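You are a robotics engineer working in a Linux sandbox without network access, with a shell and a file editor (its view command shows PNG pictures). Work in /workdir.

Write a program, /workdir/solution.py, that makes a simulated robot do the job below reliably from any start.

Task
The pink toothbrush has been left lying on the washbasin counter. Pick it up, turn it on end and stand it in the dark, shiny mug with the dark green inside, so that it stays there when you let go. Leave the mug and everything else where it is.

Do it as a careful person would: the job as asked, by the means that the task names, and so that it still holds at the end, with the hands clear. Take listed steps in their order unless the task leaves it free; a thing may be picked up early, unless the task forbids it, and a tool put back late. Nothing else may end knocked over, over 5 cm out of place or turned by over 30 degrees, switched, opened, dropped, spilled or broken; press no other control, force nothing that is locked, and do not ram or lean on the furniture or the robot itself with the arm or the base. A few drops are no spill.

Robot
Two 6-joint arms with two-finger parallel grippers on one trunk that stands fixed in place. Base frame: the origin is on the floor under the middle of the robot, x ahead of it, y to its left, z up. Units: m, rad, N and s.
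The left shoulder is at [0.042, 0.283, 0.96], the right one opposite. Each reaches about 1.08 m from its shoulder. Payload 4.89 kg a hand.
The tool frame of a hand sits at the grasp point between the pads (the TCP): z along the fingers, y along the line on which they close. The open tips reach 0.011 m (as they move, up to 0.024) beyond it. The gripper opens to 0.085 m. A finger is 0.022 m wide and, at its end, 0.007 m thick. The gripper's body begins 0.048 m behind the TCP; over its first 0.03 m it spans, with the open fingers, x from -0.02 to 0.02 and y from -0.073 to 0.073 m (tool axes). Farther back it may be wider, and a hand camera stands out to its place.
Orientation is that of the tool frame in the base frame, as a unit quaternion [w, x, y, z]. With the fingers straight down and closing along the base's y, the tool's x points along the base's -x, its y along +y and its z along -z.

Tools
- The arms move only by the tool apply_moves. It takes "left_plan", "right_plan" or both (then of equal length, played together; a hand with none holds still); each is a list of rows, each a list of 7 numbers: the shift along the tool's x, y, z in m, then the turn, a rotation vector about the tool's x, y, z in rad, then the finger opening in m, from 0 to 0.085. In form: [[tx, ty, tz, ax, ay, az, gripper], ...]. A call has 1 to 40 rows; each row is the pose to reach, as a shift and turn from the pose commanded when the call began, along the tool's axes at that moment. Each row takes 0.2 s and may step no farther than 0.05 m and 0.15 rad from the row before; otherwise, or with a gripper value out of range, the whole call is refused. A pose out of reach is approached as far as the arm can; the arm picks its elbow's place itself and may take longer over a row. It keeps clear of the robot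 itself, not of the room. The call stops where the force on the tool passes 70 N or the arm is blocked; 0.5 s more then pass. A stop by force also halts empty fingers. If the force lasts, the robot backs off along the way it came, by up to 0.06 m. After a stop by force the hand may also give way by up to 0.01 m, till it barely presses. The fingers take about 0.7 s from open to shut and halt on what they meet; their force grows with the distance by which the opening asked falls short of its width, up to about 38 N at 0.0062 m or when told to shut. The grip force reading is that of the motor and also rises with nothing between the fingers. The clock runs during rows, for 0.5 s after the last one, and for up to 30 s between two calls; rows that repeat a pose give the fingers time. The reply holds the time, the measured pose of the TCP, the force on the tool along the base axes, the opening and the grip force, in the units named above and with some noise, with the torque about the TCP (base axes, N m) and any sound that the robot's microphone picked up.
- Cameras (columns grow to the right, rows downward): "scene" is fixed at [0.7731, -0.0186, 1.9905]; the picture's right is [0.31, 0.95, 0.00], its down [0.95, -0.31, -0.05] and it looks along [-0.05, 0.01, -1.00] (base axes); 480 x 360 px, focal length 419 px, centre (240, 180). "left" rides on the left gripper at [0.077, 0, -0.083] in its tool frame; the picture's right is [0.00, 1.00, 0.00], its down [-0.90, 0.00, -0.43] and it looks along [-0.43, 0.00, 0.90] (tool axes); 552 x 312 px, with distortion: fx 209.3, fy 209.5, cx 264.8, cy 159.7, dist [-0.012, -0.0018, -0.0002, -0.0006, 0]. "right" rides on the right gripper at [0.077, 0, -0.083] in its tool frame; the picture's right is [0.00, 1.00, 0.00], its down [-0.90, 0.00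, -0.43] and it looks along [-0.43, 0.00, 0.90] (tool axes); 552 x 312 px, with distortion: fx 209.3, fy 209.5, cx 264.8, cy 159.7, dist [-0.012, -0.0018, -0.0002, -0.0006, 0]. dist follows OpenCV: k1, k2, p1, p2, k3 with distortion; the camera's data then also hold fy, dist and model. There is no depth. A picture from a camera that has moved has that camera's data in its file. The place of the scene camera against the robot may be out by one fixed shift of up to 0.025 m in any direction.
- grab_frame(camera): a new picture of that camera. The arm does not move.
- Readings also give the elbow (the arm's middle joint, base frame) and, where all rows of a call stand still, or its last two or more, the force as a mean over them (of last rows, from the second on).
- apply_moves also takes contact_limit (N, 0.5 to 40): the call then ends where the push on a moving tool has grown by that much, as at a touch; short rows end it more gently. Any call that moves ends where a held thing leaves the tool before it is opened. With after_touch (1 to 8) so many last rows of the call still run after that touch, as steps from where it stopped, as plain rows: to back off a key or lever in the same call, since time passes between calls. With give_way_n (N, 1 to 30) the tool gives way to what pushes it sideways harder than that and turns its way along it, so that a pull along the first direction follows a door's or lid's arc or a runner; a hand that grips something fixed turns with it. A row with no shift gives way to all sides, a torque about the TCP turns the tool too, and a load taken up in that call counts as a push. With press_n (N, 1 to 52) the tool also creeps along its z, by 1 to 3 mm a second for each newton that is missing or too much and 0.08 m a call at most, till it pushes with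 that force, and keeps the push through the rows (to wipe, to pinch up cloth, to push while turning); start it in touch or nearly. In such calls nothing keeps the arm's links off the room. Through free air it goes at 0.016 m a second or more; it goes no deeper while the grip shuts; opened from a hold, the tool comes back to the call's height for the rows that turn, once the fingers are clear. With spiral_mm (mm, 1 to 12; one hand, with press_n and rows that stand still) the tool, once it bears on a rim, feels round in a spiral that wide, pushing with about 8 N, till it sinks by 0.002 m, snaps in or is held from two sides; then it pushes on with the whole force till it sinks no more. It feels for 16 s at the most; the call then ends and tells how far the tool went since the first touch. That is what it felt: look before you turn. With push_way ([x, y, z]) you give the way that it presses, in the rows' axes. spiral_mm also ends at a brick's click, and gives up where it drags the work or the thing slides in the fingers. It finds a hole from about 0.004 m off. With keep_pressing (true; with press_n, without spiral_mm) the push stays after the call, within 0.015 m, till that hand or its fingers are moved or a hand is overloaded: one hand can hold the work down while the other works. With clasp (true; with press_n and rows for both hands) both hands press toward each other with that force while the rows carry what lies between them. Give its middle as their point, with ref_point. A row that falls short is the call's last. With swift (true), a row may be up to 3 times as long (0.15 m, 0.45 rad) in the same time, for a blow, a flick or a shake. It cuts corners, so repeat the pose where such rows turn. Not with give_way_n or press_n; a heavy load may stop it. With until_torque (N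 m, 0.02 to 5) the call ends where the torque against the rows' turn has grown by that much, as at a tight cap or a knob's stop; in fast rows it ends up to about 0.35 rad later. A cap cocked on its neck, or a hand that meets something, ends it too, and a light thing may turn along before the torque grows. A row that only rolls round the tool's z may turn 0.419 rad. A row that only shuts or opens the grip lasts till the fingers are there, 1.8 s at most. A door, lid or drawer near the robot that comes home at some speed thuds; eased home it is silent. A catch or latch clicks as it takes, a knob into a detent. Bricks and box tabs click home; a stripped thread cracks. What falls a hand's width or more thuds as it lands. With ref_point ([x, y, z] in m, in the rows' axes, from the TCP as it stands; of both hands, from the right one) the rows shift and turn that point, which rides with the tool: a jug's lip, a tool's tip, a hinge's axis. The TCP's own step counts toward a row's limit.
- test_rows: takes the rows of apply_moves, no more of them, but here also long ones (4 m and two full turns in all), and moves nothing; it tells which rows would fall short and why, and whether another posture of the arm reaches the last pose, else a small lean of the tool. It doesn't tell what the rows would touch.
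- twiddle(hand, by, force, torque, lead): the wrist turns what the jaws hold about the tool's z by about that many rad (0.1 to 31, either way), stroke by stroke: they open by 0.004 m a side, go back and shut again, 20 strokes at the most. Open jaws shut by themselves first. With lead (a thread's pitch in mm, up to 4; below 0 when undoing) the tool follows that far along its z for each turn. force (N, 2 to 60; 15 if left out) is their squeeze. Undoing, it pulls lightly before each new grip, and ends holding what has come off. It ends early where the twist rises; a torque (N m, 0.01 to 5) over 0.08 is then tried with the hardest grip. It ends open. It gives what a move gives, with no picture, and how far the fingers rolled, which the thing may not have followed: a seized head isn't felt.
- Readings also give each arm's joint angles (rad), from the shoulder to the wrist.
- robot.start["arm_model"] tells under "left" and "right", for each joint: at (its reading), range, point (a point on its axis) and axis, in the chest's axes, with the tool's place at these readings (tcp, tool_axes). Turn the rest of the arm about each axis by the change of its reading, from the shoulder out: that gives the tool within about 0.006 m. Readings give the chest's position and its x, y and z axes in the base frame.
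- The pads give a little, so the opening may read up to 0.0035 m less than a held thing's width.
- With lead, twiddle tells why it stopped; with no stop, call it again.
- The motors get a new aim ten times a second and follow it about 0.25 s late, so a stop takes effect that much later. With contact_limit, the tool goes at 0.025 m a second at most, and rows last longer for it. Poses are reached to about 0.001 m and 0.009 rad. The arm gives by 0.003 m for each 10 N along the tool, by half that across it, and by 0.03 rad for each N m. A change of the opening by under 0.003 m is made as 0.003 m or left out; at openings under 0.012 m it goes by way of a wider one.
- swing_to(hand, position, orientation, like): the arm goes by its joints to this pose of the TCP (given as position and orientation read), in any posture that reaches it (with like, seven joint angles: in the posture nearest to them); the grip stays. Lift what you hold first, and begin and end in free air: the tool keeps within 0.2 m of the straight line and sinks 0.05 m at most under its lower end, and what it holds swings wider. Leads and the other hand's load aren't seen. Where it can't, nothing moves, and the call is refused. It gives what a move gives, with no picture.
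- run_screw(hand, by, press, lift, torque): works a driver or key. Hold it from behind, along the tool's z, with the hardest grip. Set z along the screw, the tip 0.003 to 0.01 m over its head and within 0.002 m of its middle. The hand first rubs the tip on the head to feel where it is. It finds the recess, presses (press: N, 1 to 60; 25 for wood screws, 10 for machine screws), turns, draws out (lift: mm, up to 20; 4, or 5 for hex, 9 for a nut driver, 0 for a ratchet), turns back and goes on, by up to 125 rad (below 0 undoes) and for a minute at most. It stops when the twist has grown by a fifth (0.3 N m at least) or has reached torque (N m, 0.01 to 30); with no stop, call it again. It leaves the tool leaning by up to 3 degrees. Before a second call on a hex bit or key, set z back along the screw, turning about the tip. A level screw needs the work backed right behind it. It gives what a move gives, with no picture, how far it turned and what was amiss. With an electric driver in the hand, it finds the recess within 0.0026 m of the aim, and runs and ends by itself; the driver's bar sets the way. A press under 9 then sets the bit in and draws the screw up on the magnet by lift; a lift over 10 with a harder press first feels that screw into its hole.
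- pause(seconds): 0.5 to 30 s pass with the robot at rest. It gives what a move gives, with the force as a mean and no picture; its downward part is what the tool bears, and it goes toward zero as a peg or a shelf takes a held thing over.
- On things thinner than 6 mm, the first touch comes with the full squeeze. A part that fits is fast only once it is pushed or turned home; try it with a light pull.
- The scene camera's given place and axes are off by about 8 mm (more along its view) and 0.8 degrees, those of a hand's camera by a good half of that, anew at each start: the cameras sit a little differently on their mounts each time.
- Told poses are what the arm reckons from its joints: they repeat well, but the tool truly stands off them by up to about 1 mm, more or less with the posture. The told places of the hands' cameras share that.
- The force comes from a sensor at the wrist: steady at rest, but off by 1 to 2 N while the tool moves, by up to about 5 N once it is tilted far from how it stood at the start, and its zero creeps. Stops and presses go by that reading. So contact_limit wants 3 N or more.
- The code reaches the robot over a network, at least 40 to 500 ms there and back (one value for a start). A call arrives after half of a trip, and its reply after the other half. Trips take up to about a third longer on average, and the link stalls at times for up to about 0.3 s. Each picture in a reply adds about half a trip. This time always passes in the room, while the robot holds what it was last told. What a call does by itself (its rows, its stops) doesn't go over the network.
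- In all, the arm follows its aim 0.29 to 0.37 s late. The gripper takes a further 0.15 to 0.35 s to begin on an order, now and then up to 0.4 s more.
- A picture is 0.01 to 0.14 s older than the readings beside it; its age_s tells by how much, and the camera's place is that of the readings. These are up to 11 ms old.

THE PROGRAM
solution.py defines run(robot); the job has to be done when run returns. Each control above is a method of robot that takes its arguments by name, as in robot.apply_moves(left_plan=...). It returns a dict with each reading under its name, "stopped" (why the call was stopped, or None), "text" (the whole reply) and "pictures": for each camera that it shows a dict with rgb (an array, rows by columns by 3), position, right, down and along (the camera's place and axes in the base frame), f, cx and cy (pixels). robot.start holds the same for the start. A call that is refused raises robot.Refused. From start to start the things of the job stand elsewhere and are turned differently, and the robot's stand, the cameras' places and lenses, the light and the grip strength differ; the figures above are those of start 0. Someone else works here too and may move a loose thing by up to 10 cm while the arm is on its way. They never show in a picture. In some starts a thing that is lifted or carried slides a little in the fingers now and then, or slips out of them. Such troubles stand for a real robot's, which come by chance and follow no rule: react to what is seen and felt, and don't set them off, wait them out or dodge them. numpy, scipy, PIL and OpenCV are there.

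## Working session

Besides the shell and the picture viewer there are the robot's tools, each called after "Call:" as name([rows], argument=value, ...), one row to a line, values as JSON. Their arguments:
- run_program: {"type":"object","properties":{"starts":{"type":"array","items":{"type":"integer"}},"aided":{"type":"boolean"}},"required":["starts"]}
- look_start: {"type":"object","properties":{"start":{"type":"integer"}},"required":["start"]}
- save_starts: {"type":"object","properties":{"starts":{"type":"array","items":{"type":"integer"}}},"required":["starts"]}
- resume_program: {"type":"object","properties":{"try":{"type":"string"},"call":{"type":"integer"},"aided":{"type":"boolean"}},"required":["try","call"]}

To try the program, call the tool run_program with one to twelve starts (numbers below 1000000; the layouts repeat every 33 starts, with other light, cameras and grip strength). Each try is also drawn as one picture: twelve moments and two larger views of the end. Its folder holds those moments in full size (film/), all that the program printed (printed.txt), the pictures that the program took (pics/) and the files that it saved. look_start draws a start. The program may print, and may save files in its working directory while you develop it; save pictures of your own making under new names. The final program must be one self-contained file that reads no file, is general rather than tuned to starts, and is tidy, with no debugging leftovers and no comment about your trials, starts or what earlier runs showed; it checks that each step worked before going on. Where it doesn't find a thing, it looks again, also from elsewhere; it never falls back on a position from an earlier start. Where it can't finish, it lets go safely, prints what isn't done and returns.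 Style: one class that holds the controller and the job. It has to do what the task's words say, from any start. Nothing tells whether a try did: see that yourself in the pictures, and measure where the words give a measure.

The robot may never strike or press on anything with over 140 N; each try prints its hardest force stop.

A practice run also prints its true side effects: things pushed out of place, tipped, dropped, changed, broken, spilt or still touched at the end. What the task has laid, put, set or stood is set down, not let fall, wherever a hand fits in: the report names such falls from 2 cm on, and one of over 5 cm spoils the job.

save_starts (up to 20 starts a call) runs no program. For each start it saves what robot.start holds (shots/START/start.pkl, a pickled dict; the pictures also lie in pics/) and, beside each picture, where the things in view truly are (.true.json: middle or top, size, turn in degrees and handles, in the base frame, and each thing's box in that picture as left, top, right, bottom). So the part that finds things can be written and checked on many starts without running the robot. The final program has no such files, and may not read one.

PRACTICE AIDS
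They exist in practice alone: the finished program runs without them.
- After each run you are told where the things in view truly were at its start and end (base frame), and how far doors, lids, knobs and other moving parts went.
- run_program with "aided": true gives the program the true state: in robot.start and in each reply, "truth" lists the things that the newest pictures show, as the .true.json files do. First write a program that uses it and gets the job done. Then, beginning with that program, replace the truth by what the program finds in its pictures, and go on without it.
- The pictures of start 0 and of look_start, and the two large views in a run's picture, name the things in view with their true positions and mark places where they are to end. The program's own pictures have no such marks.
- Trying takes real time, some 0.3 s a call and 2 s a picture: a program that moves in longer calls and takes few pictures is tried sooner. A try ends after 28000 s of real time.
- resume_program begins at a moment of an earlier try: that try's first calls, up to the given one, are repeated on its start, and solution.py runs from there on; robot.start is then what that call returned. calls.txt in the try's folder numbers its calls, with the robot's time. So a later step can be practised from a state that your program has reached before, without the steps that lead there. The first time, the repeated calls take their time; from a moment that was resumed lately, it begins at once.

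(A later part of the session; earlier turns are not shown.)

Call:
run_program(starts=[2], aided=true)

```text
start 2: the program ran to its end; ended at 19 s after 20 calls; force stops 0; side effects: none; picture: runs/003_start2/film.png
truly, at the start (base frame, m): toothbrush middle [0.589, -0.251, 0.844], turned -39.0 degrees; tooth mug middle [1.079, 0.238, 0.887], turned 135.0 degrees; hair oil vial middle [0.826, -0.42, 0.976], turned 135.0 degrees; hair oil vial middle [0.847, -0.399, 0.976], turned 105.0 degrees
truly, at the end (base frame, m): toothbrush middle [0.589, -0.251, 0.844], turned -39.0 degrees; tooth mug middle [1.079, 0.238, 0.887], turned 135.0 degrees; toothbrush dish middle [0.762, -0.38, 0.859], turned -141.0 degrees; bleach bottle cap middle [0.406, -0.742, 1.113], turned -165.0 degrees; bath cleaner bottle cap middle [0.527, -0.607, 1.058], turned -150.0 degrees; hair oil vial middle [0.826, -0.42, 0.976], turned 135.0 degrees; hair oil vial middle [0.847, -0.399, 0.976], turned 105.0 degrees; tile cleaner trigger middle [0.533, -0.666, 1.059], turned to -0.0 degrees (shut 0.0, open 22.0); vanity top drawer middle [0.596, -0.191, 0.568], slid to 0.0 (shut 0.0, open 0.16); hair oil vial middle [0.894, -0.351, 0.976], turned 75.0 degrees; hair oil vial middle [0.916, -0.33, 0.976], turned 45.0 degrees; bleach bottle middle [0.406, -0.742, 0.974], turned -165.0 degrees; bath cleaner bottle middle [0.527, -0.607, 0.946], turned -150.0 degrees; hair oil vial middle [0.944, -0.302, 0.976], turned 15.0 degrees; tile cleaner spray middle [0.513, -0.686, 0.97], turned -135.0 degrees; hair oil vial middle [0.973, -0.273, 0.976], turned -15.0 degrees
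truly, parts that move: half flush button slides from 0 (shut) to 8 (open) mm: -0 at the start, -0 to -0 on the way, -0 at the end; full flush button slides from 0 (shut) to 8 (open) mm: -0 at the start, -0 to -0 on the way, -0 at the end; basin tap turns from 0 (shut) to 28 (open) degrees: -0 at the start, -0 to -0 on the way, -0 at the end; vanity top drawer slides from 0 (shut) to 160 (open) mm: 0 at the start, 0 to 0 on the way, 0 at the end; tile cleaner trigger turns from 0 (shut) to 22 (open) degrees: -0 at the start, -0 to -0 on the way, -0 at the end
left joints allow a turn about the tool's z of: [2.967, -2.967]
chest position: [0.0005, -0.0001, 0.9601]
chest axes: [[1.0, 0.0, -0.0003], [0.0, 1.0, 0.0002], [0.0003, -0.0002, 1.0]] []
target [ 0.589 -0.251  0.944] fk [ 0.58792481 -0.25003996  1.03307273] err 0.08921087377668706
dict_keys(['stopped', 'text', 'taken', 'truth', 'pictures']) taken
time_s: 17.5
left_position: [0.5862, -0.2488, 1.0198]
left_orientation: [-0.032, 0.334, 0.942, 0.009]
left_force: [-0.6, 0.2, 0.0]
left_moment: [-0.04, -0.1, 0.01]
left_finger_gap: 0.0853
left_gripper_force: 0.1
left_joint angles: [0.744, 1.152, 0.0, 0.066, 1.152, 1.562, 0.063]
left_elbow: [0.3409, 0.1519, 1.133]
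left hand out of reach, approached as far as the arm can: row 1 (row 1: joint 3 at its end (1 is at the shoulder); short by 0.024 m and 0.07 rad)
right_position: [0.3002, -0.5801, 1.2501]
right_orientation: [0.0, 0.0, 1.0, 0.0]
right_force: [-0.7, 0.1, -0.3]
right_moment: [-0.03, -0.12, 0.01]
right_finger_gap: 0.0853
right_gripper_force: 0.0
right_joint angles: [-1.072, -0.497, 0.0, 1.651, 1.154, 1.571, -1.072]
right_elbow: [-0.031, -0.2391, 1.3331]
left joints allow a turn about the tool's z of: [2.967, -2.967]
chest position: [0.0004, -0.0, 0.9601]
chest axes: [[1.0, 0.0, -0.0001], [0.0, 1.0, 0.0001], [0.0001, -0.0001, 1.0]] []
target [ 0.589 -0.251  0.884] fk [ 0.58615017 -0.24890663  1.02036555] err 0.13584667828106806
dict_keys(['stopped', 'text', 'taken', 'truth', 'pictures']) taken
dict_keys(['stopped', 'text', 'taken', 'truth', 'pictures']) taken
time_s: 19.2
left_position: [0.5887, -0.2501, 0.8837]
left_orientation: [-0.003, 0.333, 0.943, 0.001]
left_force: [-0.6, -0.3, 0.0]
left_moment: [0.02, -0.08, 0.0]
left_finger_gap: 0.0853
left_gripper_force: 0.0
left_joint angles: [0.745, 1.002, 0.0, 0.731, 1.726, 1.571, 0.065]
left_elbow: [0.3181, 0.172, 1.1889]
right_position: [0.3, -0.5799, 1.2502]
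right_orientation: [0.0, 0.0, 1.0, 0.0]
right_force: [-1.0, 0.6, -0.2]
right_moment: [-0.08, -0.15, 0.0]
right_finger_gap: 0.0853
right_gripper_force: 0.0
right_joint angles: [-1.072, -0.497, 0.0, 1.651, 1.154, 1.571, -1.072]
right_elbow: [-0.031, -0.2391, 1.3331]
left joints allow a turn about the tool's z of: [2.967, -2.967]
chest position: [0.0001, 0.0002, 0.9601]
chest axes: [[1.0, 0.0001, 0.0002], [-0.0001, 1.0, 0.0], [-0.0002, 0.0, 1.0]] []
target [ 0.589 -0.251  0.884] fk [ 0.58938221 -0.25006714  0.88306797] err 0.0009949874371066108
dict_keys(['stopped', 'text', 'taken', 'truth', 'pictures']) taken
```

```bash
cd /workdir; ls runs/003_start2 runs/003_start2/*/; cat runs/003_start2/calls.txt; grep -E "target|reach|left_pos|left_joint" runs/003_start2/printed.txt | cut -c1-250
```

```text
runs/003_start2:
calls.txt
film
film.png
pics
printed.txt
solution.py

runs/003_start2/film/:
00_0s.png
01_3s.png
02_3s.png
03_9s.png
04_9s.png
05_10s.png
06_10s.png
07_15s.png
08_15s.png
09_18s.png
10_18s.png
11_19s.png

runs/003_start2/pics/:
000_left.json
000_left.png
000_right.json
000_right.png
000_scene.json
000_scene.png
002_scene.json
002_scene.png
004_left.json
004_left.png
006_left.json
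006_left.png
009_left.json
009_left.png
010_scene.json
010_scene.png
012_left.json
012_left.png
015_left.json
015_left.png
017_left.json
017_left.png
019_left.json
019_left.png
020_scene.json
020_scene.png
022_left.json
022_left.png
1 3.1 s apply_moves
2 3.1 s grab_frame
3 5.7 s apply_moves
4 5.7 s grab_frame
5 7.4 s apply_moves
6 7.5 s grab_frame
7 9.4 s apply_moves
8 9.5 s grab_frame
9 9.6 s grab_frame
10 12.7 s apply_moves
11 12.7 s grab_frame
12 15.5 s apply_moves
13 15.5 s grab_frame
14 16.5 s apply_moves
15 16.6 s grab_frame
16 17.5 s apply_moves
17 17.6 s grab_frame
18 17.7 s grab_frame
19 19.2 s apply_moves
20 19.3 s grab_frame
left_position: [0.5314, 0.1781, 1.1788]
left_joint angles: [0.218, 0.052, 0.0, 1.426, 1.478, 1.571, 0.218]
target [ 0.3  -0.58  1.25] fk [ 0.30006119 -0.57963585  1.24970574] err 0.0007280109889279716
left_position: [0.85, 0.2001, 1.1497]
left_joint angles: [0.115, 0.737, 0.0, 0.593, 1.52, 1.595, 0.112]
target [0.85 0.2  1.15] fk [0.85047367 0.1998516  1.14964628] err 0.0003162277660168031
left_position: [0.9507, 0.22, 1.0804]
left_joint angles: [0.082, 0.833, 0.0, 0.721, 2.016, 1.6, 0.075]
target [0.95 0.22 1.08] fk [0.95065406 0.21959049 1.08066319] err 0.0008062257748298626
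left_position: [0.9299, 0.2198, 0.9802]
left_joint angles: [0.099, 0.846, 0.0, 1.396, 3.351, 1.662, 0.04]
target [0.93 0.22 0.98] fk [0.93037036 0.22119606 0.98030352] err 0.00030000000000002247
left_position: [0.7007, 0.0994, 1.1003]
left_joint angles: [0.276, 0.522, 0.0, 1.016, 1.538, 1.569, 0.284]
target [0.7 0.1 1.1] fk [0.7007492  0.09899428 1.0993908 ] err 0.0009695359714832822
left_position: [0.5874, -0.2506, 1.0442]
left_joint angles: [0.747, 1.047, 0.0, 0.23, 1.276, 1.573, 0.066]
target [ 0.589 -0.251  1.044] fk [ 0.58817085 -0.25058474  1.04414069] err 0.0016613247725835523
left_position: [0.5877, -0.2505, 1.0332]
left_joint angles: [0.745, 1.143, 0.0, 0.056, 1.159, 1.567, 0.065]
left hand out of reach, approached as far as the arm can: row 1 (row 1: joint 3 at its end (1 is at the shoulder); short by 0.014 m and 0.07 rad)
target [ 0.589 -0.251  0.944] fk [ 0.58792481 -0.25003996  1.03307273] err 0.08921087377668706
left_position: [0.5862, -0.2488, 1.0198]
left_joint angles: [0.744, 1.152, 0.0, 0.066, 1.152, 1.562, 0.063]
left hand out of reach, approached as far as the arm can: row 1 (row 1: joint 3 at its end (1 is at the shoulder); short by 0.024 m and 0.07 rad)
target [ 0.589 -0.251  0.884] fk [ 0.58615017 -0.24890663  1.02036555] err 0.13584667828106806
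left_position: [0.5887, -0.2501, 0.8837]
left_joint angles: [0.745, 1.002, 0.0, 0.731, 1.726, 1.571, 0.065]
target [ 0.589 -0.251  0.884] fk [ 0.58938221 -0.25006714  0.88306797] err 0.0009949874371066108
```

View /workdir/runs/003_start2/film.png

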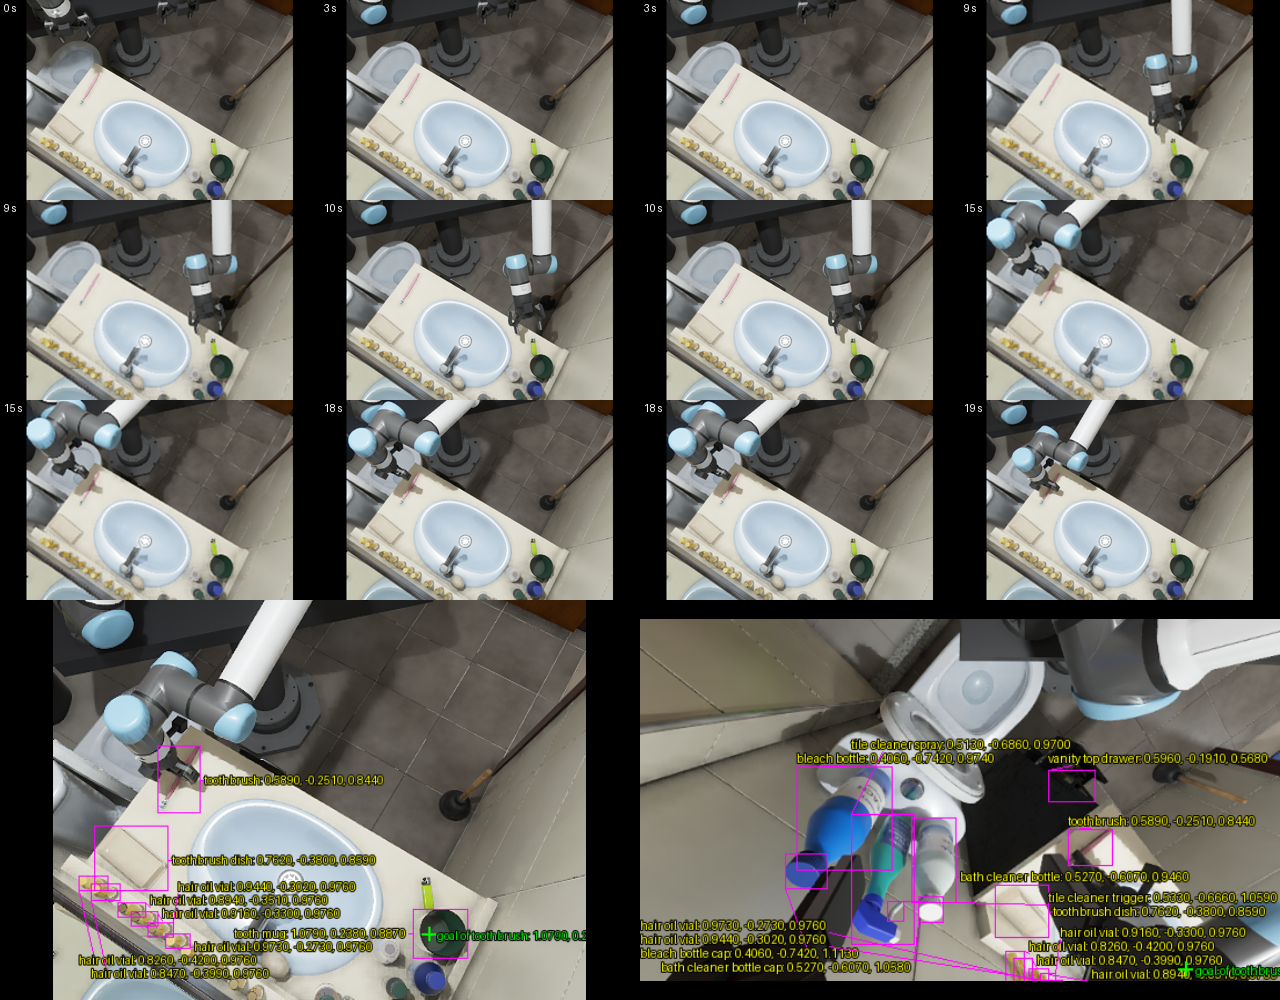

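```bash
cd /workdir; cat > dev/mont.py <<'E'
import cv2, numpy as np, sys
def mont(files,out,cols=3,scale=1.0):
    ims=[]
    for f in files:
        im=cv2.imread(f) if isinstance(f,str) else f
        im=cv2.resize(im,None,fx=scale,fy=scale,interpolation=cv2.INTER_CUBIC)
        if isinstance(f,str): cv2.putText(im,f.split('/')[1][:18]+' '+f.split('/')[-1][:-4],(5,15),0,0.5,(0,255,255),1)
        ims.append(im)
    H=max(i.shape[0] for i in ims); W=max(i.shape[1] for i in ims)
    rows=(len(ims)+cols-1)//cols
    M=np.zeros((rows*H,cols*W,3),np.uint8)
    for k,im in enumerate(ims): M[k//cols*H:k//cols*H+im.shape[0],k%cols*W:k%cols*W+im.shape[1]]=im
    cv2.imwrite(out,M)
if __name__=='__main__':
    mont(sys.argv[4:],sys.argv[1],int(sys.argv[2]),float(sys.argv[3]))
E
python3 dev/mont.py dev/a.png 2 1.5 runs/003_start2/pics/{004,006,009,012,015,022}_left.png
```

```text
(no output)
```

View /workdir/dev/a.png

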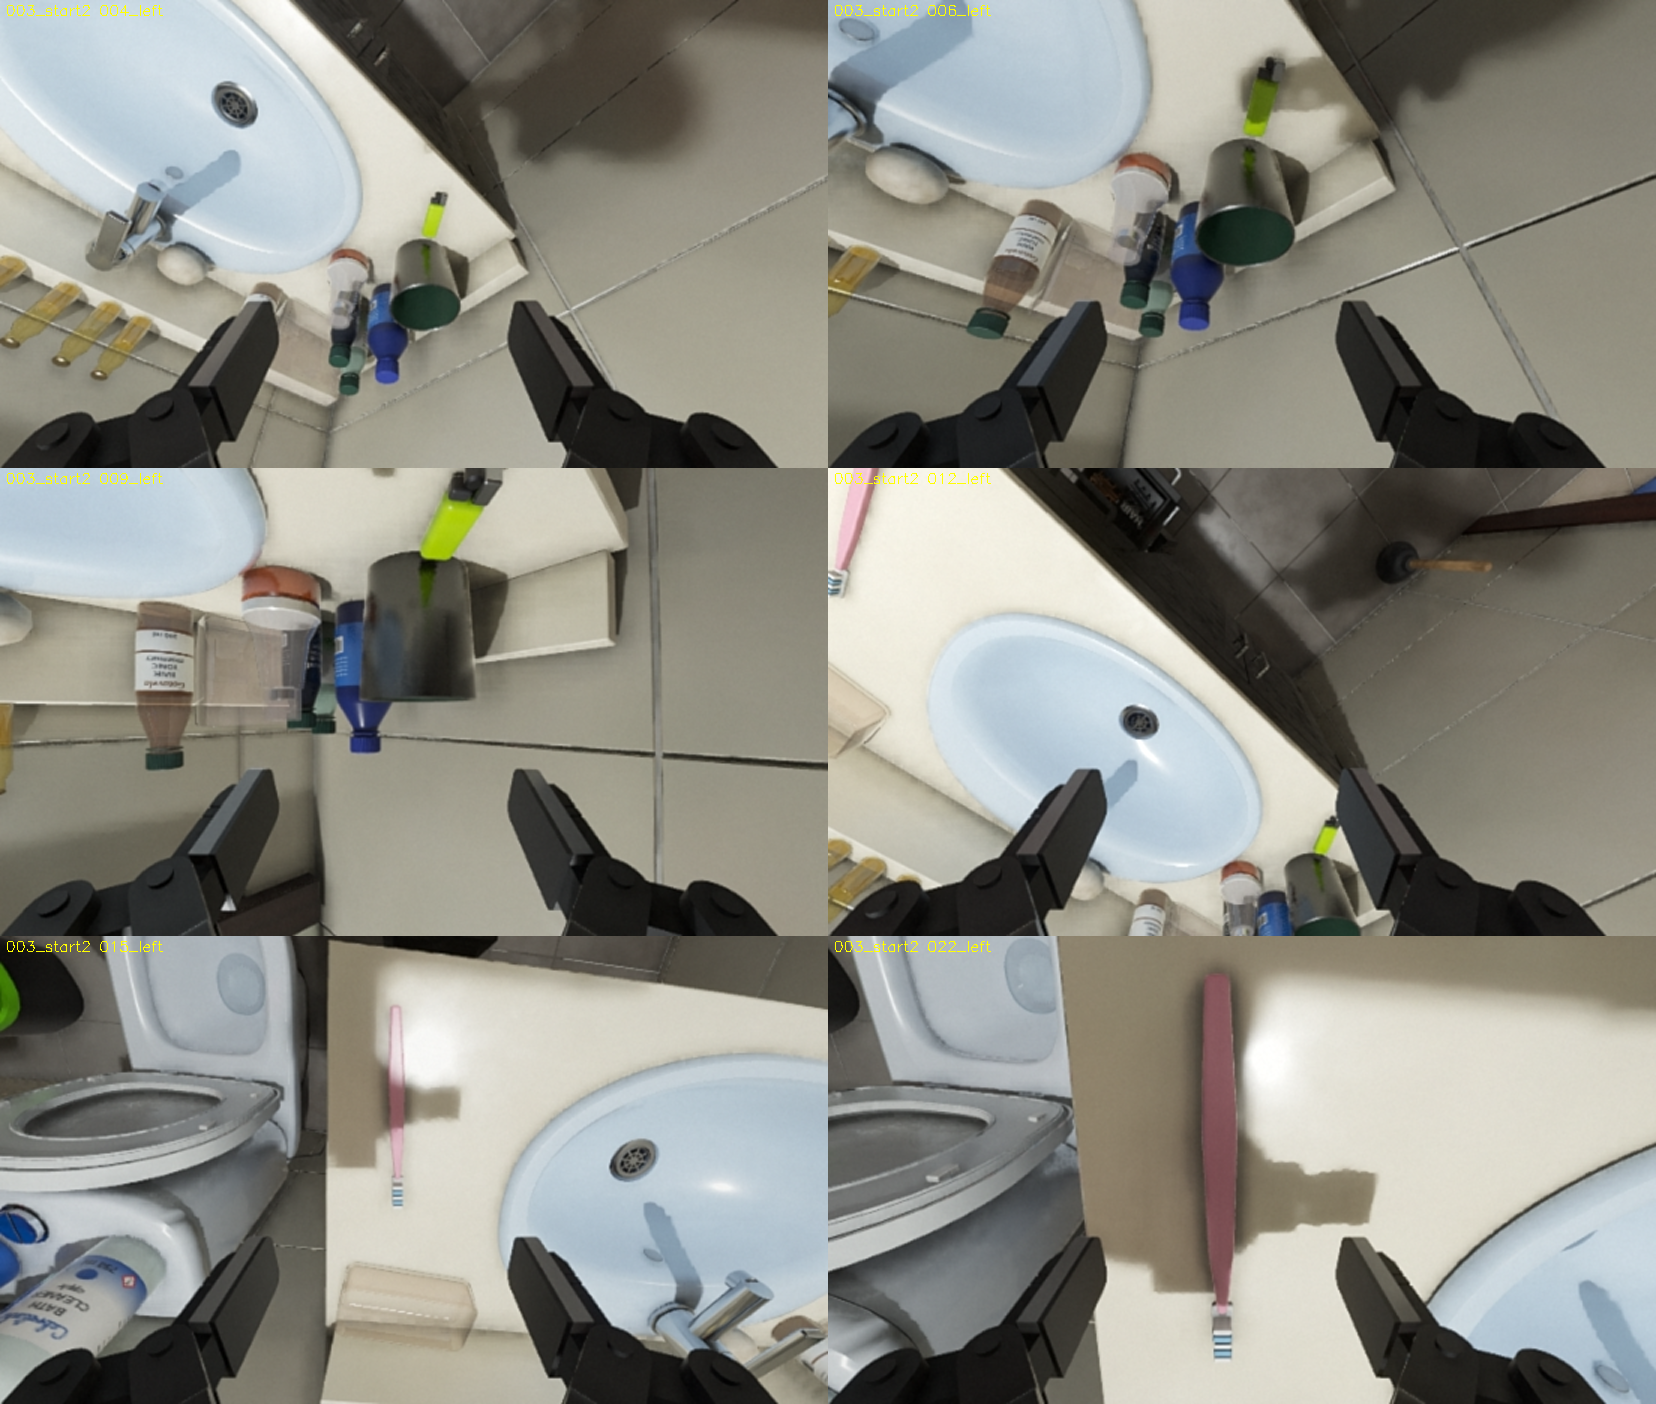

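```bash
cd /workdir; cat > dev/util.py <<'E'
import cv2, numpy as np, json, pickle
def loadpic(path):
    d=json.load(open(path.replace('.png','.json')))
    for k in ('position','right','down','along'): d[k]=np.array(d[k])
    d['rgb']=cv2.imread(path)[...,::-1].copy()
    return d
def project(p,P):
    d=P-p['position']; z=d@p['along']; x=(d@p['right'])/z; y=(d@p['down'])/z
    k=p.get('dist',[0]*5); r2=x*x+y*y; s=1+k[0]*r2+k[1]*r2*r2
    return np.stack([p['cx']+p['f']*x*s, p['cy']+p.get('fy',p['f'])*y*s],-1)
E
python3 - <<'E'
import sys; sys.path.insert(0,'/workdir/dev')
from util import *
p=loadpic('/workdir/runs/003_start2/pics/022_left.png')
b=np.array([0.589,-0.251,0.845]); y=np.radians(-39); u=np.array([np.cos(y),np.sin(y),0]); v=np.array([-u[1],u[0],0])
S,T=np.meshgrid(np.arange(-0.11,0.11,0.00015),np.arange(-0.02,0.02,0.00015))
uv=project(p,b+S[...,None]*u+T[...,None]*v).astype(np.float32)
im=cv2.remap(p['rgb'][...,::-1],uv[...,0],uv[...,1],cv2.INTER_CUBIC)
for s in np.arange(0,0.19,0.01):
    x=int((s-0.092+0.11)/0.00015); cv2.line(im,(x,0),(x,15),(0,0,255)); cv2.putText(im,'%d'%round(s*100),(x-5,30),0,0.5,(0,0,255))
cv2.line(im,(0,133),(30,133),(0,0,255))
# crops of the brush in scene pictures
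crops=[]
for i in range(40):
    q=loadpic(f'/workdir/shots/{i}/pics/000_scene.png')
    t=[x for x in json.load(open(f'/workdir/shots/{i}/pics/000_scene.true.json'))['things']]
    for x in t[:2]:
        bx=x['box']; c=((bx[0]+bx[2])/2,(bx[1]+bx[3])/2)
        crops.append(cv2.resize(cv2.getRectSubPix(q['rgb'][...,::-1].copy(),(80,80),c),(146,146),interpolation=cv2.INTER_CUBIC))
M=np.vstack([np.hstack(crops[k:k+10]) for k in range(0,80,10)])
cv2.imwrite('/workdir/dev/a.png',np.vstack([im[:,:1460],M]))
E
```

```text
(no output)
```

View /workdir/dev/a.png

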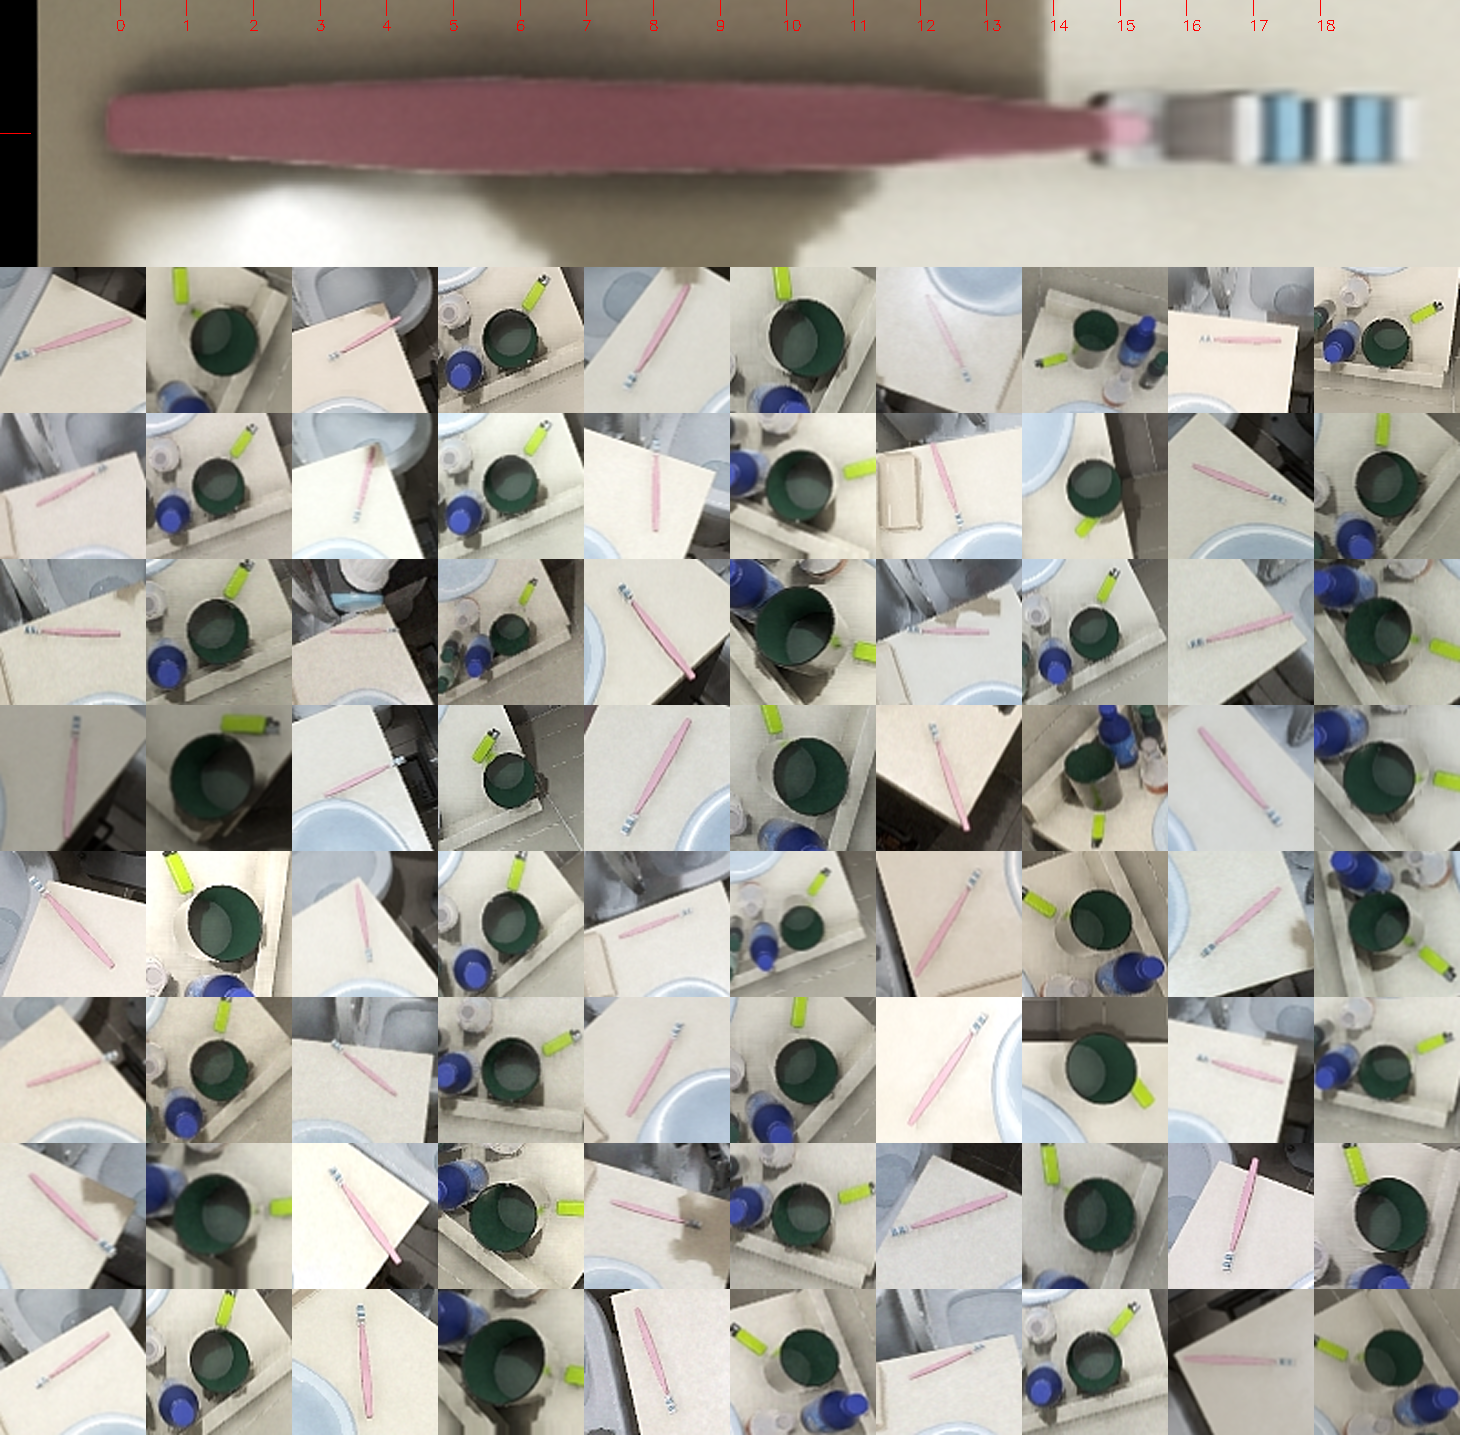

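```bash
cd /workdir; cat > dev/vis.py <<'E'
import cv2
import numpy as np
from scipy.optimize import least_squares, minimize
from scipy.spatial.transform import Rotation

UP = np.array([0.0, 0.0, 1.0])

# The washstand, in its own frame: the origin is under the middle of the basin,
# x points to the mirror, y along the counter to the side wall, z up.
COUNTER_TOP = 0.837
COUNTER_X = (-0.215, 0.185)
COUNTER_Y = (-0.415, 0.395)
BASIN_RADII = np.array([0.175, 0.232])

BRUSH_LENGTH = 0.184
PINK_LENGTH = 0.154
BRUSH_AXIS_HEIGHT = 0.005
MUG_RADIUS = 0.047
MUG_HEIGHT = 0.100


def unit(v):
    return np.asarray(v, float) / np.linalg.norm(v)


def turn(vector):
    return Rotation.from_rotvec(vector).as_matrix()


def make_pose(position, rotation):
    pose = np.eye(4)
    pose[:3, :3], pose[:3, 3] = rotation, position
    return pose


def apply(pose, points):
    return np.asarray(points) @ pose[:3, :3].T + pose[:3, 3]


def level_pose(x, y, yaw):
    return make_pose([x, y, 0], turn(yaw * UP))


# ---------------------------------------------------------------- cameras

def lens(pic):
    matrix = np.array([[pic["f"], 0, pic["cx"]], [0, pic.get("fy", pic["f"]), pic["cy"]], [0, 0, 1]])
    return matrix, np.array(pic.get("dist", np.zeros(5)), float)


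def camera_axes(pic):
    return np.array([pic["right"], pic["down"], pic["along"]], float)


def project(pic, points):
    """Pixels of base-frame points; far outside the picture for points that are out of view."""
    matrix, (k1, k2, p1, p2, k3) = lens(pic)
    local = (np.asarray(points) - pic["position"]) @ camera_axes(pic).T
    depth = np.maximum(local[..., 2], 1e-3)
    x, y = local[..., 0] / depth, local[..., 1] / depth
    r2 = np.minimum(x * x + y * y, 3.0)
    scale = 1 + r2 * (k1 + r2 * (k2 + r2 * k3))
    u = x * scale + 2 * p1 * x * y + p2 * (r2 + 2 * x * x)
    v = y * scale + p1 * (r2 + 2 * y * y) + 2 * p2 * x * y
    pixels = np.stack([matrix[0, 0] * u + matrix[0, 2], matrix[1, 1] * v + matrix[1, 2]], -1)
    return np.where(local[..., 2:] > 0.01, pixels, -1e4)


def rays(pic, pixels):
    flat = cv2.undistortPoints(np.asarray(pixels, float).reshape(-1, 1, 2), *lens(pic)).reshape(-1, 2)
    out = np.column_stack([flat, np.ones(len(flat))]) @ camera_axes(pic)
    return out / np.linalg.norm(out, axis=1, keepdims=True)


def on_level(pic, pixels, height):
    way = rays(pic, pixels)
    return pic["position"] + way * ((height - pic["position"][2]) / np.minimum(way[:, 2:], -1e-3))


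def sample(pic, image, points):
    """Values of an image at base-frame points, NaN outside the picture."""
    pixels = np.clip(project(pic, points), -1e4, 1e4).astype(np.float32)
    grid = pixels.reshape(-1, pixels.shape[-2], 2)
    values = cv2.remap(image.astype(np.float32), grid, None, cv2.INTER_LINEAR,
                       borderMode=cv2.BORDER_CONSTANT, borderValue=(np.nan,) * 4)
    return values.reshape(pixels.shape[:-1] + image.shape[2:])


def level_grid(xs, ys, height):
    x, y = np.meshgrid(xs, ys, indexing="ij")
    return np.stack([x, y, np.full_like(x, height)], -1)


def mean_seen(values, axis=None):
    """Mean in which unseen samples count as nothing."""
    return np.nan_to_num(values).mean(axis)


# ---------------------------------------------------------------- finding things

def washstand_cues(pic):
    """Per pixel: how bright it is, and how much bluer than the picture's bright parts."""
    rgb = cv2.GaussianBlur(pic["rgb"].astype(np.float32), (0, 0), 0.8)
    grey = rgb.mean(2)
    bright = np.clip(grey / np.percentile(grey, 92), 0, 1)
    blue = (rgb[..., 2] - rgb[..., 0]) / (grey + 20)
    blue = np.clip((blue - np.percentile(blue[bright > 0.7], 25)) / 0.2, 0, 1)
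    return np.dstack([bright, blue * np.clip(2 * bright - 0.6, 0, 1)])


def spot_washstand(pic):
    """Rough (x, y, yaw) of the washstand: a blue oval in a bright slab above a dark floor."""
    step = 0.0125
    xs, ys = np.arange(-0.6, 1.9, step), np.arange(-1.6, 1.6, step)
    grid = level_grid(xs, ys, COUNTER_TOP)
    cues = sample(pic, washstand_cues(pic), grid)
    bright, blue = np.nan_to_num(cues[..., 0] - 0.55), np.nan_to_num(cues[..., 1] - 0.4)
    span = np.arange(-40, 41) * step
    best = (-np.inf, None)
    for yaw in np.radians(np.arange(-180, 180, 5)):
        local = level_grid(span, span, 0) @ turn(yaw * UP)
        x, y = local[..., 0], local[..., 1]
        beside = (y > COUNTER_Y[0]) & (y < COUNTER_Y[1])
        slab = beside & (x > COUNTER_X[0]) & (x < COUNTER_X[1])
        floor = beside & (x <= COUNTER_X[0]) & (x > COUNTER_X[0] - 0.12)
        basin = np.hypot(x / BASIN_RADII[0], y / BASIN_RADII[1]) < 1
        score = (cv2.filter2D(blue, -1, basin / basin.sum() - (slab & ~basin) / (slab & ~basin).sum())
                 + 0.5 * cv2.filter2D(bright, -1, slab / slab.sum() - floor / floor.sum()))
        in_front = grid @ [np.cos(yaw), np.sin(yaw), 0] > -COUNTER_X[0]
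        score[~in_front | (np.hypot(grid[..., 0], grid[..., 1]) > 1.3)] = -np.inf
        i, j = np.unravel_index(score.argmax(), score.shape)
        best = max(best, (score[i, j], (xs[i], ys[j], yaw)), key=lambda item: item[0])
    return best


def fit_washstand(pic, guess):
    """Refines (x, y, yaw) on the basin's outline and the counter's two free edges."""
    cues = washstand_cues(pic)
    angle = np.linspace(0, 2 * np.pi, 90, endpoint=False)
    ring = np.column_stack([np.cos(angle), np.sin(angle), 0 * angle])
    front = level_grid([COUNTER_X[0]], np.linspace(*COUNTER_Y, 45), 0)[0]
    end = level_grid(np.linspace(*COUNTER_X, 25), [COUNTER_Y[0]], 0)[:, 0]
    outline = np.vstack([ring * [*BASIN_RADII, 0], front, end]) + COUNTER_TOP * UP
    inward = np.vstack([-ring, np.tile([1, 0, 0], (len(front), 1)), np.tile([0, 1, 0], (len(end), 1))])

    def misfit(place, reach):
        offsets = np.linspace(0.2, 1, 5)[:, None, None] * reach * inward
        pose = level_pose(*place)
        step = (sample(pic, cues, apply(pose, outline + offsets))
                - sample(pic, cues, apply(pose, outline - offsets)))
        return -mean_seen(step[:, :len(ring), 1]) - mean_seen(step[:, len(ring):, 0])

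    place = np.array(guess, float)
    for reach in (0.05, 0.015):
        simplex = place + np.vstack([np.zeros(3), np.diag([0.5, 0.5, 1.5]) * reach])
        result = minimize(misfit, place, args=(reach,), method="Nelder-Mead",
                          options={"initial_simplex": simplex, "xatol": 3e-4, "fatol": 1e-3})
        place = result.x
    return -result.fun, place
E
cat > dev/t1.py <<'E'
import sys,time; sys.path.insert(0,'/workdir/dev')
from vis import *
import pickle, json
for i in range(40):
    s=pickle.load(open(f'/workdir/shots/{i}/start.pkl','rb')); p=s['pictures']['scene']
    t=time.time()
    sc,g=spot_washstand(p); sc2,pl=fit_washstand(p,g)
    T=json.load(open(f'/workdir/shots/{i}/pics/000_scene.true.json'))['things']
    inv=np.linalg.inv(level_pose(*pl))
    ex=''
    for h in ('left','right'):
        a,b=fit_washstand(s['pictures'][h],pl); ex+=' %s %.2f %s %.1f'%(h,a,np.round(b[:2],3),np.degrees(b[2]))
    print(i,'%.2f %.2f'%(sc,sc2),np.round(pl[:2],3),'%.1f'%np.degrees(pl[2]),'mug',np.round(apply(inv,T[1]['centre'])[:2],3),ex,'%.1fs'%(time.time()-t))
E
python3 dev/t1.py
```

```text
0 1.05 1.06 [ 0.895 -0.16 ] -44.4 mug [-0.122  0.374]  left 0.62 [ 0.895 -0.126] -45.1 right 1.07 [ 0.904 -0.131] -44.9 0.4s
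1 0.97 0.88 [ 0.897 -0.16 ] -44.9 mug [-0.101  0.36 ]  left 0.66 [ 0.892 -0.134] -44.9 right 0.98 [ 0.899 -0.137] -45.3 0.4s
2 0.97 0.95 [ 0.902 -0.069] -44.6 mug [-0.09   0.343]  left 0.75 [ 0.892 -0.062] -44.7 right 0.97 [ 0.899 -0.063] -45.0 0.4s
3 0.98 0.99 [ 0.874 -0.066] -45.2 mug [-0.071  0.36 ]  left 0.83 [ 0.896 -0.057] -45.0 right 1.05 [ 0.892 -0.061] -44.6 0.4s
4 0.95 0.94 [ 0.843 -0.107] -44.5 mug [-0.074  0.362]  left 0.79 [ 0.863 -0.096] -45.4 right 1.02 [ 0.857 -0.103] -45.0 0.4s
5 0.95 0.90 [ 0.896 -0.038] -45.4 mug [-0.068  0.324]  left 0.75 [ 0.89  -0.071] -45.2 right 1.03 [ 0.892 -0.063] -45.3 0.5s
6 0.90 0.68 [ 0.881 -0.103] -44.7 mug [-0.099  0.381]  left 0.74 [ 0.894 -0.045] -44.8 right 0.76 [ 0.889 -0.06 ] -45.8 0.4s
7 0.99 0.94 [ 0.893 -0.05 ] -44.7 mug [-0.07   0.335]  left 0.57 [ 0.892 -0.063] -44.7 right 0.75 [ 0.901 -0.063] -45.0 0.4s
8 1.01 0.87 [ 0.918 -0.131] -45.1 mug [-0.182  0.202]  left 0.79 [ 0.893 -0.132] -44.0 right 0.94 [ 0.891 -0.13 ] -44.2 0.4s
9 1.03 0.93 [ 0.798 -0.049] -44.8 mug [-0.053  0.352]  left 0.48 [ 0.82  -0.071] -44.7 right 0.87 [ 0.819 -0.066] -44.8 0.4s
10 1.04 0.90 [ 0.877 -0.066] -45.6 mug [-0.076  0.357]  left 0.58 [ 0.909 -0.061] -45.2 right 1.05 [ 0.901 -0.063] -44.7 0.4s
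11 1.05 0.94 [ 0.625 -0.636] -90.2 mug [-0.092  0.356]  left 0.54 [ 0.638 -0.623] -90.2 right 0.81 [ 0.634 -0.642] -90.6 0.4s
12 1.10 1.12 [ 0.865 -0.033] -45.4 mug [-0.092  0.342]  left 0.72 [ 0.852 -0.028] -44.9 right 0.96 [ 0.862 -0.026] -44.8 0.4s
13 0.96 0.82 [ 0.899 -0.087] -43.7 mug [-0.095  0.36 ]  left 0.75 [ 0.894 -0.066] -45.4 right 0.98 [ 0.897 -0.057] -44.2 0.4s
14 1.08 1.01 [ 0.904 -0.054] -45.5 mug [-0.086  0.329]  left 0.66 [ 0.895 -0.048] -45.0 right 0.81 [ 0.897 -0.061] -44.9 0.4s
15 1.12 0.94 [ 0.991 -0.094] -45.1 mug [-0.218  0.356]  left 0.77 [ 0.951 -0.065] -44.1 right 0.75 [ 0.963 -0.071] -45.2 0.4s
16 1.01 0.88 [ 0.871 -0.039] -44.7 mug [-0.183  0.346]  left 0.72 [ 0.85  -0.021] -43.6 right 0.96 [ 0.86  -0.032] -45.0 0.4s
17 1.01 0.84 [ 0.876 -0.061] -44.9 mug [-0.067  0.355]  left 0.71 [ 0.897 -0.049] -45.7 right 1.04 [ 0.902 -0.063] -45.2 0.4s
18 1.15 1.17 [ 0.903 -0.066] -45.4 mug [-0.093  0.338]  left 0.46 [ 0.911 -0.045] -44.4 right 0.96 [ 0.892 -0.061] -45.2 0.4s
19 1.06 1.03 [ 0.871 -0.08 ] -45.5 mug [-0.082  0.371]  left 0.77 [ 0.894 -0.053] -45.4 right 0.99 [ 0.893 -0.057] -44.5 0.5s
20 0.83 0.69 [ 0.876 -0.092] -44.0 mug [-0.083  0.379]  left 0.70 [ 0.9   -0.062] -44.7 right 0.77 [ 0.894 -0.063] -45.1 0.4s
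21 0.91 0.83 [ 0.923 -0.151] -45.1 mug [-0.115  0.335]  left 0.75 [ 0.899 -0.132] -44.8 right 0.91 [ 0.896 -0.135] -45.2 0.4s
22 0.95 0.86 [ 0.902 -0.146] -45.3 mug [-0.098  0.346]  left 0.70 [ 0.884 -0.14 ] -44.9 right 0.99 [ 0.89  -0.137] -44.6 0.5s
23 1.02 1.01 [ 0.878 -0.071] -45.2 mug [-0.078  0.36 ]  left 0.84 [ 0.888 -0.061] -45.4 right 0.87 [ 0.89  -0.066] -45.1 0.4s
24 1.10 1.07 [ 0.873 -0.1  ] -45.1 mug [-0.093  0.334]  left 0.82 [ 0.853 -0.092] -44.9 right 1.04 [ 0.862 -0.093] -44.9 0.4s
25 1.00 0.92 [ 0.858 -0.094] -44.8 mug [-0.077  0.341]  left 0.63 [ 0.861 -0.097] -44.1 right 0.82 [ 0.863 -0.107] -46.0 0.5s
26 0.97 0.94 [ 0.887 -0.085] -44.7 mug [-0.091  0.365]  left 0.62 [ 0.885 -0.072] -45.2 right 1.06 [ 0.899 -0.072] -45.9 0.5s
27 1.03 0.78 [ 0.845 -0.109] -44.9 mug [-0.079  0.361]  left 0.86 [ 0.854 -0.086] -44.3 right 1.08 [ 0.858 -0.107] -45.1 0.4s
28 0.98 1.01 [ 0.932 -0.082] -45.0 mug [-0.16   0.203]  left 0.84 [ 0.924 -0.099] -44.6 right 0.90 [ 0.928 -0.098] -45.0 0.5s
29 1.02 0.91 [ 0.844 -0.106] -45.3 mug [-0.078  0.359]  left 0.60 [ 0.866 -0.095] -44.4 right 1.09 [ 0.865 -0.108] -44.8 0.5s
30 1.11 1.03 [ 0.89  -0.086] -44.2 mug [-0.09   0.314]  left 0.73 [ 0.867 -0.09 ] -44.4 right 1.00 [ 0.852 -0.098] -44.7 0.4s
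31 1.01 1.05 [ 0.905 -0.117] -44.7 mug [-0.076  0.325]  left 0.76 [ 0.898 -0.14 ] -45.6 right 0.92 [ 0.89  -0.132] -44.7 0.4s
32 0.99 0.93 [ 0.849 -0.102] -44.9 mug [-0.077  0.353]  left 0.72 [ 0.858 -0.112] -45.0 right 0.96 [ 0.862 -0.107] -45.2 0.4s
33 0.99 0.95 [ 0.916 -0.137] -44.8 mug [-0.123  0.342]  left 0.60 [ 0.89  -0.129] -45.4 right 0.74 [ 0.898 -0.139] -45.7 0.4s
34 0.98 0.89 [ 0.845 -0.126] -44.9 mug [-0.041  0.373]  left 0.67 [ 0.896 -0.128] -45.1 right 0.82 [ 0.886 -0.131] -44.3 0.4s
35 0.92 0.87 [ 0.912 -0.056] -45.6 mug [-0.094  0.325]  left 0.84 [ 0.889 -0.049] -44.5 right 0.99 [ 0.898 -0.067] -45.2 0.5s
36 1.07 1.05 [ 0.919 -0.054] -44.9 mug [-0.092  0.319]  left 0.87 [ 0.891 -0.063] -45.1 right 0.87 [ 0.895 -0.071] -45.5 0.5s
37 0.97 0.87 [ 0.835 -0.099] -44.9 mug [-0.064  0.361]  left 0.73 [ 0.855 -0.113] -45.3 right 0.80 [ 0.853 -0.103] -45.3 0.5s
38 0.96 0.84 [ 0.918 -0.07 ] -45.1 mug [-0.105  0.331]  left 0.71 [ 0.89  -0.056] -44.4 right 0.84 [ 0.887 -0.07 ] -45.4 0.5s
39 1.00 1.07 [ 0.882 -0.049] -45.1 mug [-0.065  0.342]  left 0.71 [ 0.894 -0.069] -45.5 right 1.02 [ 0.896 -0.063] -44.7 0.4s
```

```bash
cd /workdir; ls dev runs; cat > dev/t2.py <<'E'
import sys,time; sys.path.insert(0,'/workdir/dev')
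from vis import *
import pickle, json
for i in range(0,40):
    s=pickle.load(open(f'/workdir/shots/{i}/start.pkl','rb')); out=str(i)
    for cam in ('scene','right'):
        p=s['pictures'][cam]
        T={t['name']:t for t in json.load(open(f'/workdir/shots/{i}/pics/000_{cam}.true.json'))['things']}
        if 'toothbrush' not in T: continue
        bx=T['toothbrush']['box']; c=p['rgb'][max(bx[1]-4,0):bx[3]+4,max(bx[0]-4,0):bx[2]+4].reshape(-1,3).astype(float)
        m=((c[:,0]+c[:,2])/2-c[:,1])/(c.mean(1)+30)*(c[:,0]>c[:,2]); k=np.argsort(-m)[:40]
        out+=' | %s pink %s bg %s'%(cam,np.median(c[k],0).astype(int),np.percentile(c,70,axis=0).astype(int))
        if cam=='scene':
            bx=T['tooth mug']['box']; c=p['rgb'][bx[1]:bx[3],bx[0]:bx[2]].reshape(-1,3).astype(float)
            m=(c[:,1]-c[:,0])/(c.mean(1)+30)*(c.max(1)<110); k=np.argsort(-m)[:100]
            out+=' green %s'%np.median(c[k],0).astype(int)
    print(out)
E
python3 dev/t2.py
```

```text
dev:
a.png
kin.py
m0.png
m12.png
m18.png
m27.png
m6.png
mont.py
rect.png
rect.py
t1.py
util.py
vis.py

runs:
003_start2
0 | scene pink [213 172 181] bg [214 206 193] green [28 51 38] | right pink [235 197 204] bg [233 224 215]
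1 | scene pink [225 183 190] bg [232 221 209] green [38 62 49] | right pink [141 114 123] bg [223 221 213]
2 | scene pink [214 176 190] bg [218 215 207] green [33 60 46] | right pink [232 194 199] bg [237 230 214]
3 | scene pink [215 194 200] bg [221 220 219] green [25 47 35] | right pink [168 128 136] bg [207 196 188]
4 | scene pink [242 202 208] bg [243 233 221] green [36 60 46] | right pink [206 176 178] bg [213 205 195]
5 | scene pink [218 182 192] bg [226 219 211] green [38 63 50] | right pink [214 182 196] bg [219 220 214]
6 | scene pink [225 190 197] bg [248 249 240] green [45 76 60] | right pink [163 112 116] bg [255 255 254]
7 | scene pink [235 195 207] bg [242 237 228] green [41 71 55] | right pink [240 202 206] bg [247 239 227]
8 | scene pink [236 197 207] bg [240 236 226] green [36 62 49] | right pink [228 185 193] bg [236 229 216]
9 | scene pink [198 165 174] bg [199 197 185] green [27 51 39] | right pink [226 173 165] bg [240 207 185]
10 | scene pink [212 171 182] bg [216 210 197] green [27 50 38] | right pink [243 197 209] bg [244 237 225]
11 | scene pink [195 163 168] bg [210 202 192] green [26 46 35] | right pink [216 186 202] bg [219 222 218]
12 | scene pink [126  95  98] bg [226 223 212] green [27 50 38] | right pink [192 173 188] bg [220 235 237]
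13 | scene pink [212 181 195] bg [216 215 211] green [33 60 48] | right pink [211 180 194] bg [217 217 213]
14 | scene pink [209 175 188] bg [210 210 200] green [25 49 38] | right pink [239 212 221] bg [242 241 235]
15 | scene pink [162 131 138] bg [162 158 146] green [19 37 27] | right pink [239 202 215] bg [244 244 236]
16 | scene pink [227 197 211] bg [226 226 221] green [30 55 43] | right pink [246 202 210] bg [247 237 223]
17 | scene pink [217 180 198] bg [219 219 213] green [26 50 39] | right pink [154 128 137] bg [159 160 153]
18 | scene pink [226 186 194] bg [234 225 211] green [28 47 35] | right pink [101  80  85] bg [255 255 255]
19 | scene pink [208 174 194] bg [211 212 209] green [30 56 45] | right pink [221 182 194] bg [222 218 209]
20 | scene pink [234 191 205] bg [239 232 223] green [46 79 62] | right pink [213 192 199] bg [218 216 211]
21 | scene pink [230 196 206] bg [237 233 225] green [40 68 54] | right pink [221 191 200] bg [222 216 210]
22 | scene pink [224 193 202] bg [232 230 222] green [33 57 45] | right pink [209 178 192] bg [217 215 214]
23 | scene pink [214 169 178] bg [217 208 194] green [26 47 35] | right pink [154 120 123] bg [216 213 204]
24 | scene pink [216 181 198] bg [219 222 215] green [25 50 39] | right pink [239 200 213] bg [242 235 225]
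25 | scene pink [226 185 190] bg [233 225 208] green [33 58 43] | right pink [237 196 180] bg [241 232 194]
26 | scene pink [215 181 190] bg [225 222 213] green [36 62 48] | right pink [196 157 162] bg [228 220 207]
27 | scene pink [222 183 198] bg [223 219 212] green [29 53 42] | right pink [191 152 164] bg [193 186 182]
28 | scene pink [253 210 224] bg [255 250 241] green [33 59 45] | right pink [232 191 202] bg [232 227 215]
29 | scene pink [230 197 208] bg [236 234 227] green [32 59 46] | right pink [227 192 198] bg [239 231 221]
30 | scene pink [229 184 198] bg [229 225 214] green [30 57 43] | right pink [241 206 219] bg [247 246 240]
31 | scene pink [253 208 221] bg [255 254 241] green [33 60 45] | right pink [179 151 163] bg [255 255 252]
32 | scene pink [222 188 198] bg [225 221 214] green [35 62 49] | right pink [207 174 195] bg [210 214 210]
33 | scene pink [214 175 194] bg [214 213 209] green [26 52 41] | right pink [235 214 218] bg [255 255 255]
34 | scene pink [224 180 202] bg [229 223 221] green [31 56 46] | right pink [134 122 105] bg [250 255 207]
35 | scene pink [239 201 209] bg [244 240 229] green [40 68 52] | right pink [235 202 213] bg [238 235 228]
36 | scene pink [234 188 201] bg [235 229 215] green [30 54 40] | right pink [216 181 186] bg [225 217 205]
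37 | scene pink [231 190 205] bg [235 229 223] green [28 52 41] | right pink [232 205 213] bg [236 236 229]
38 | scene pink [221 187 198] bg [229 226 220] green [39 67 54] | right pink [206 176 189] bg [207 207 200]
39 | scene pink [186 153 160] bg [188 181 171] green [24 44 33] | right pink [245 212 218] bg [255 252 247]
```

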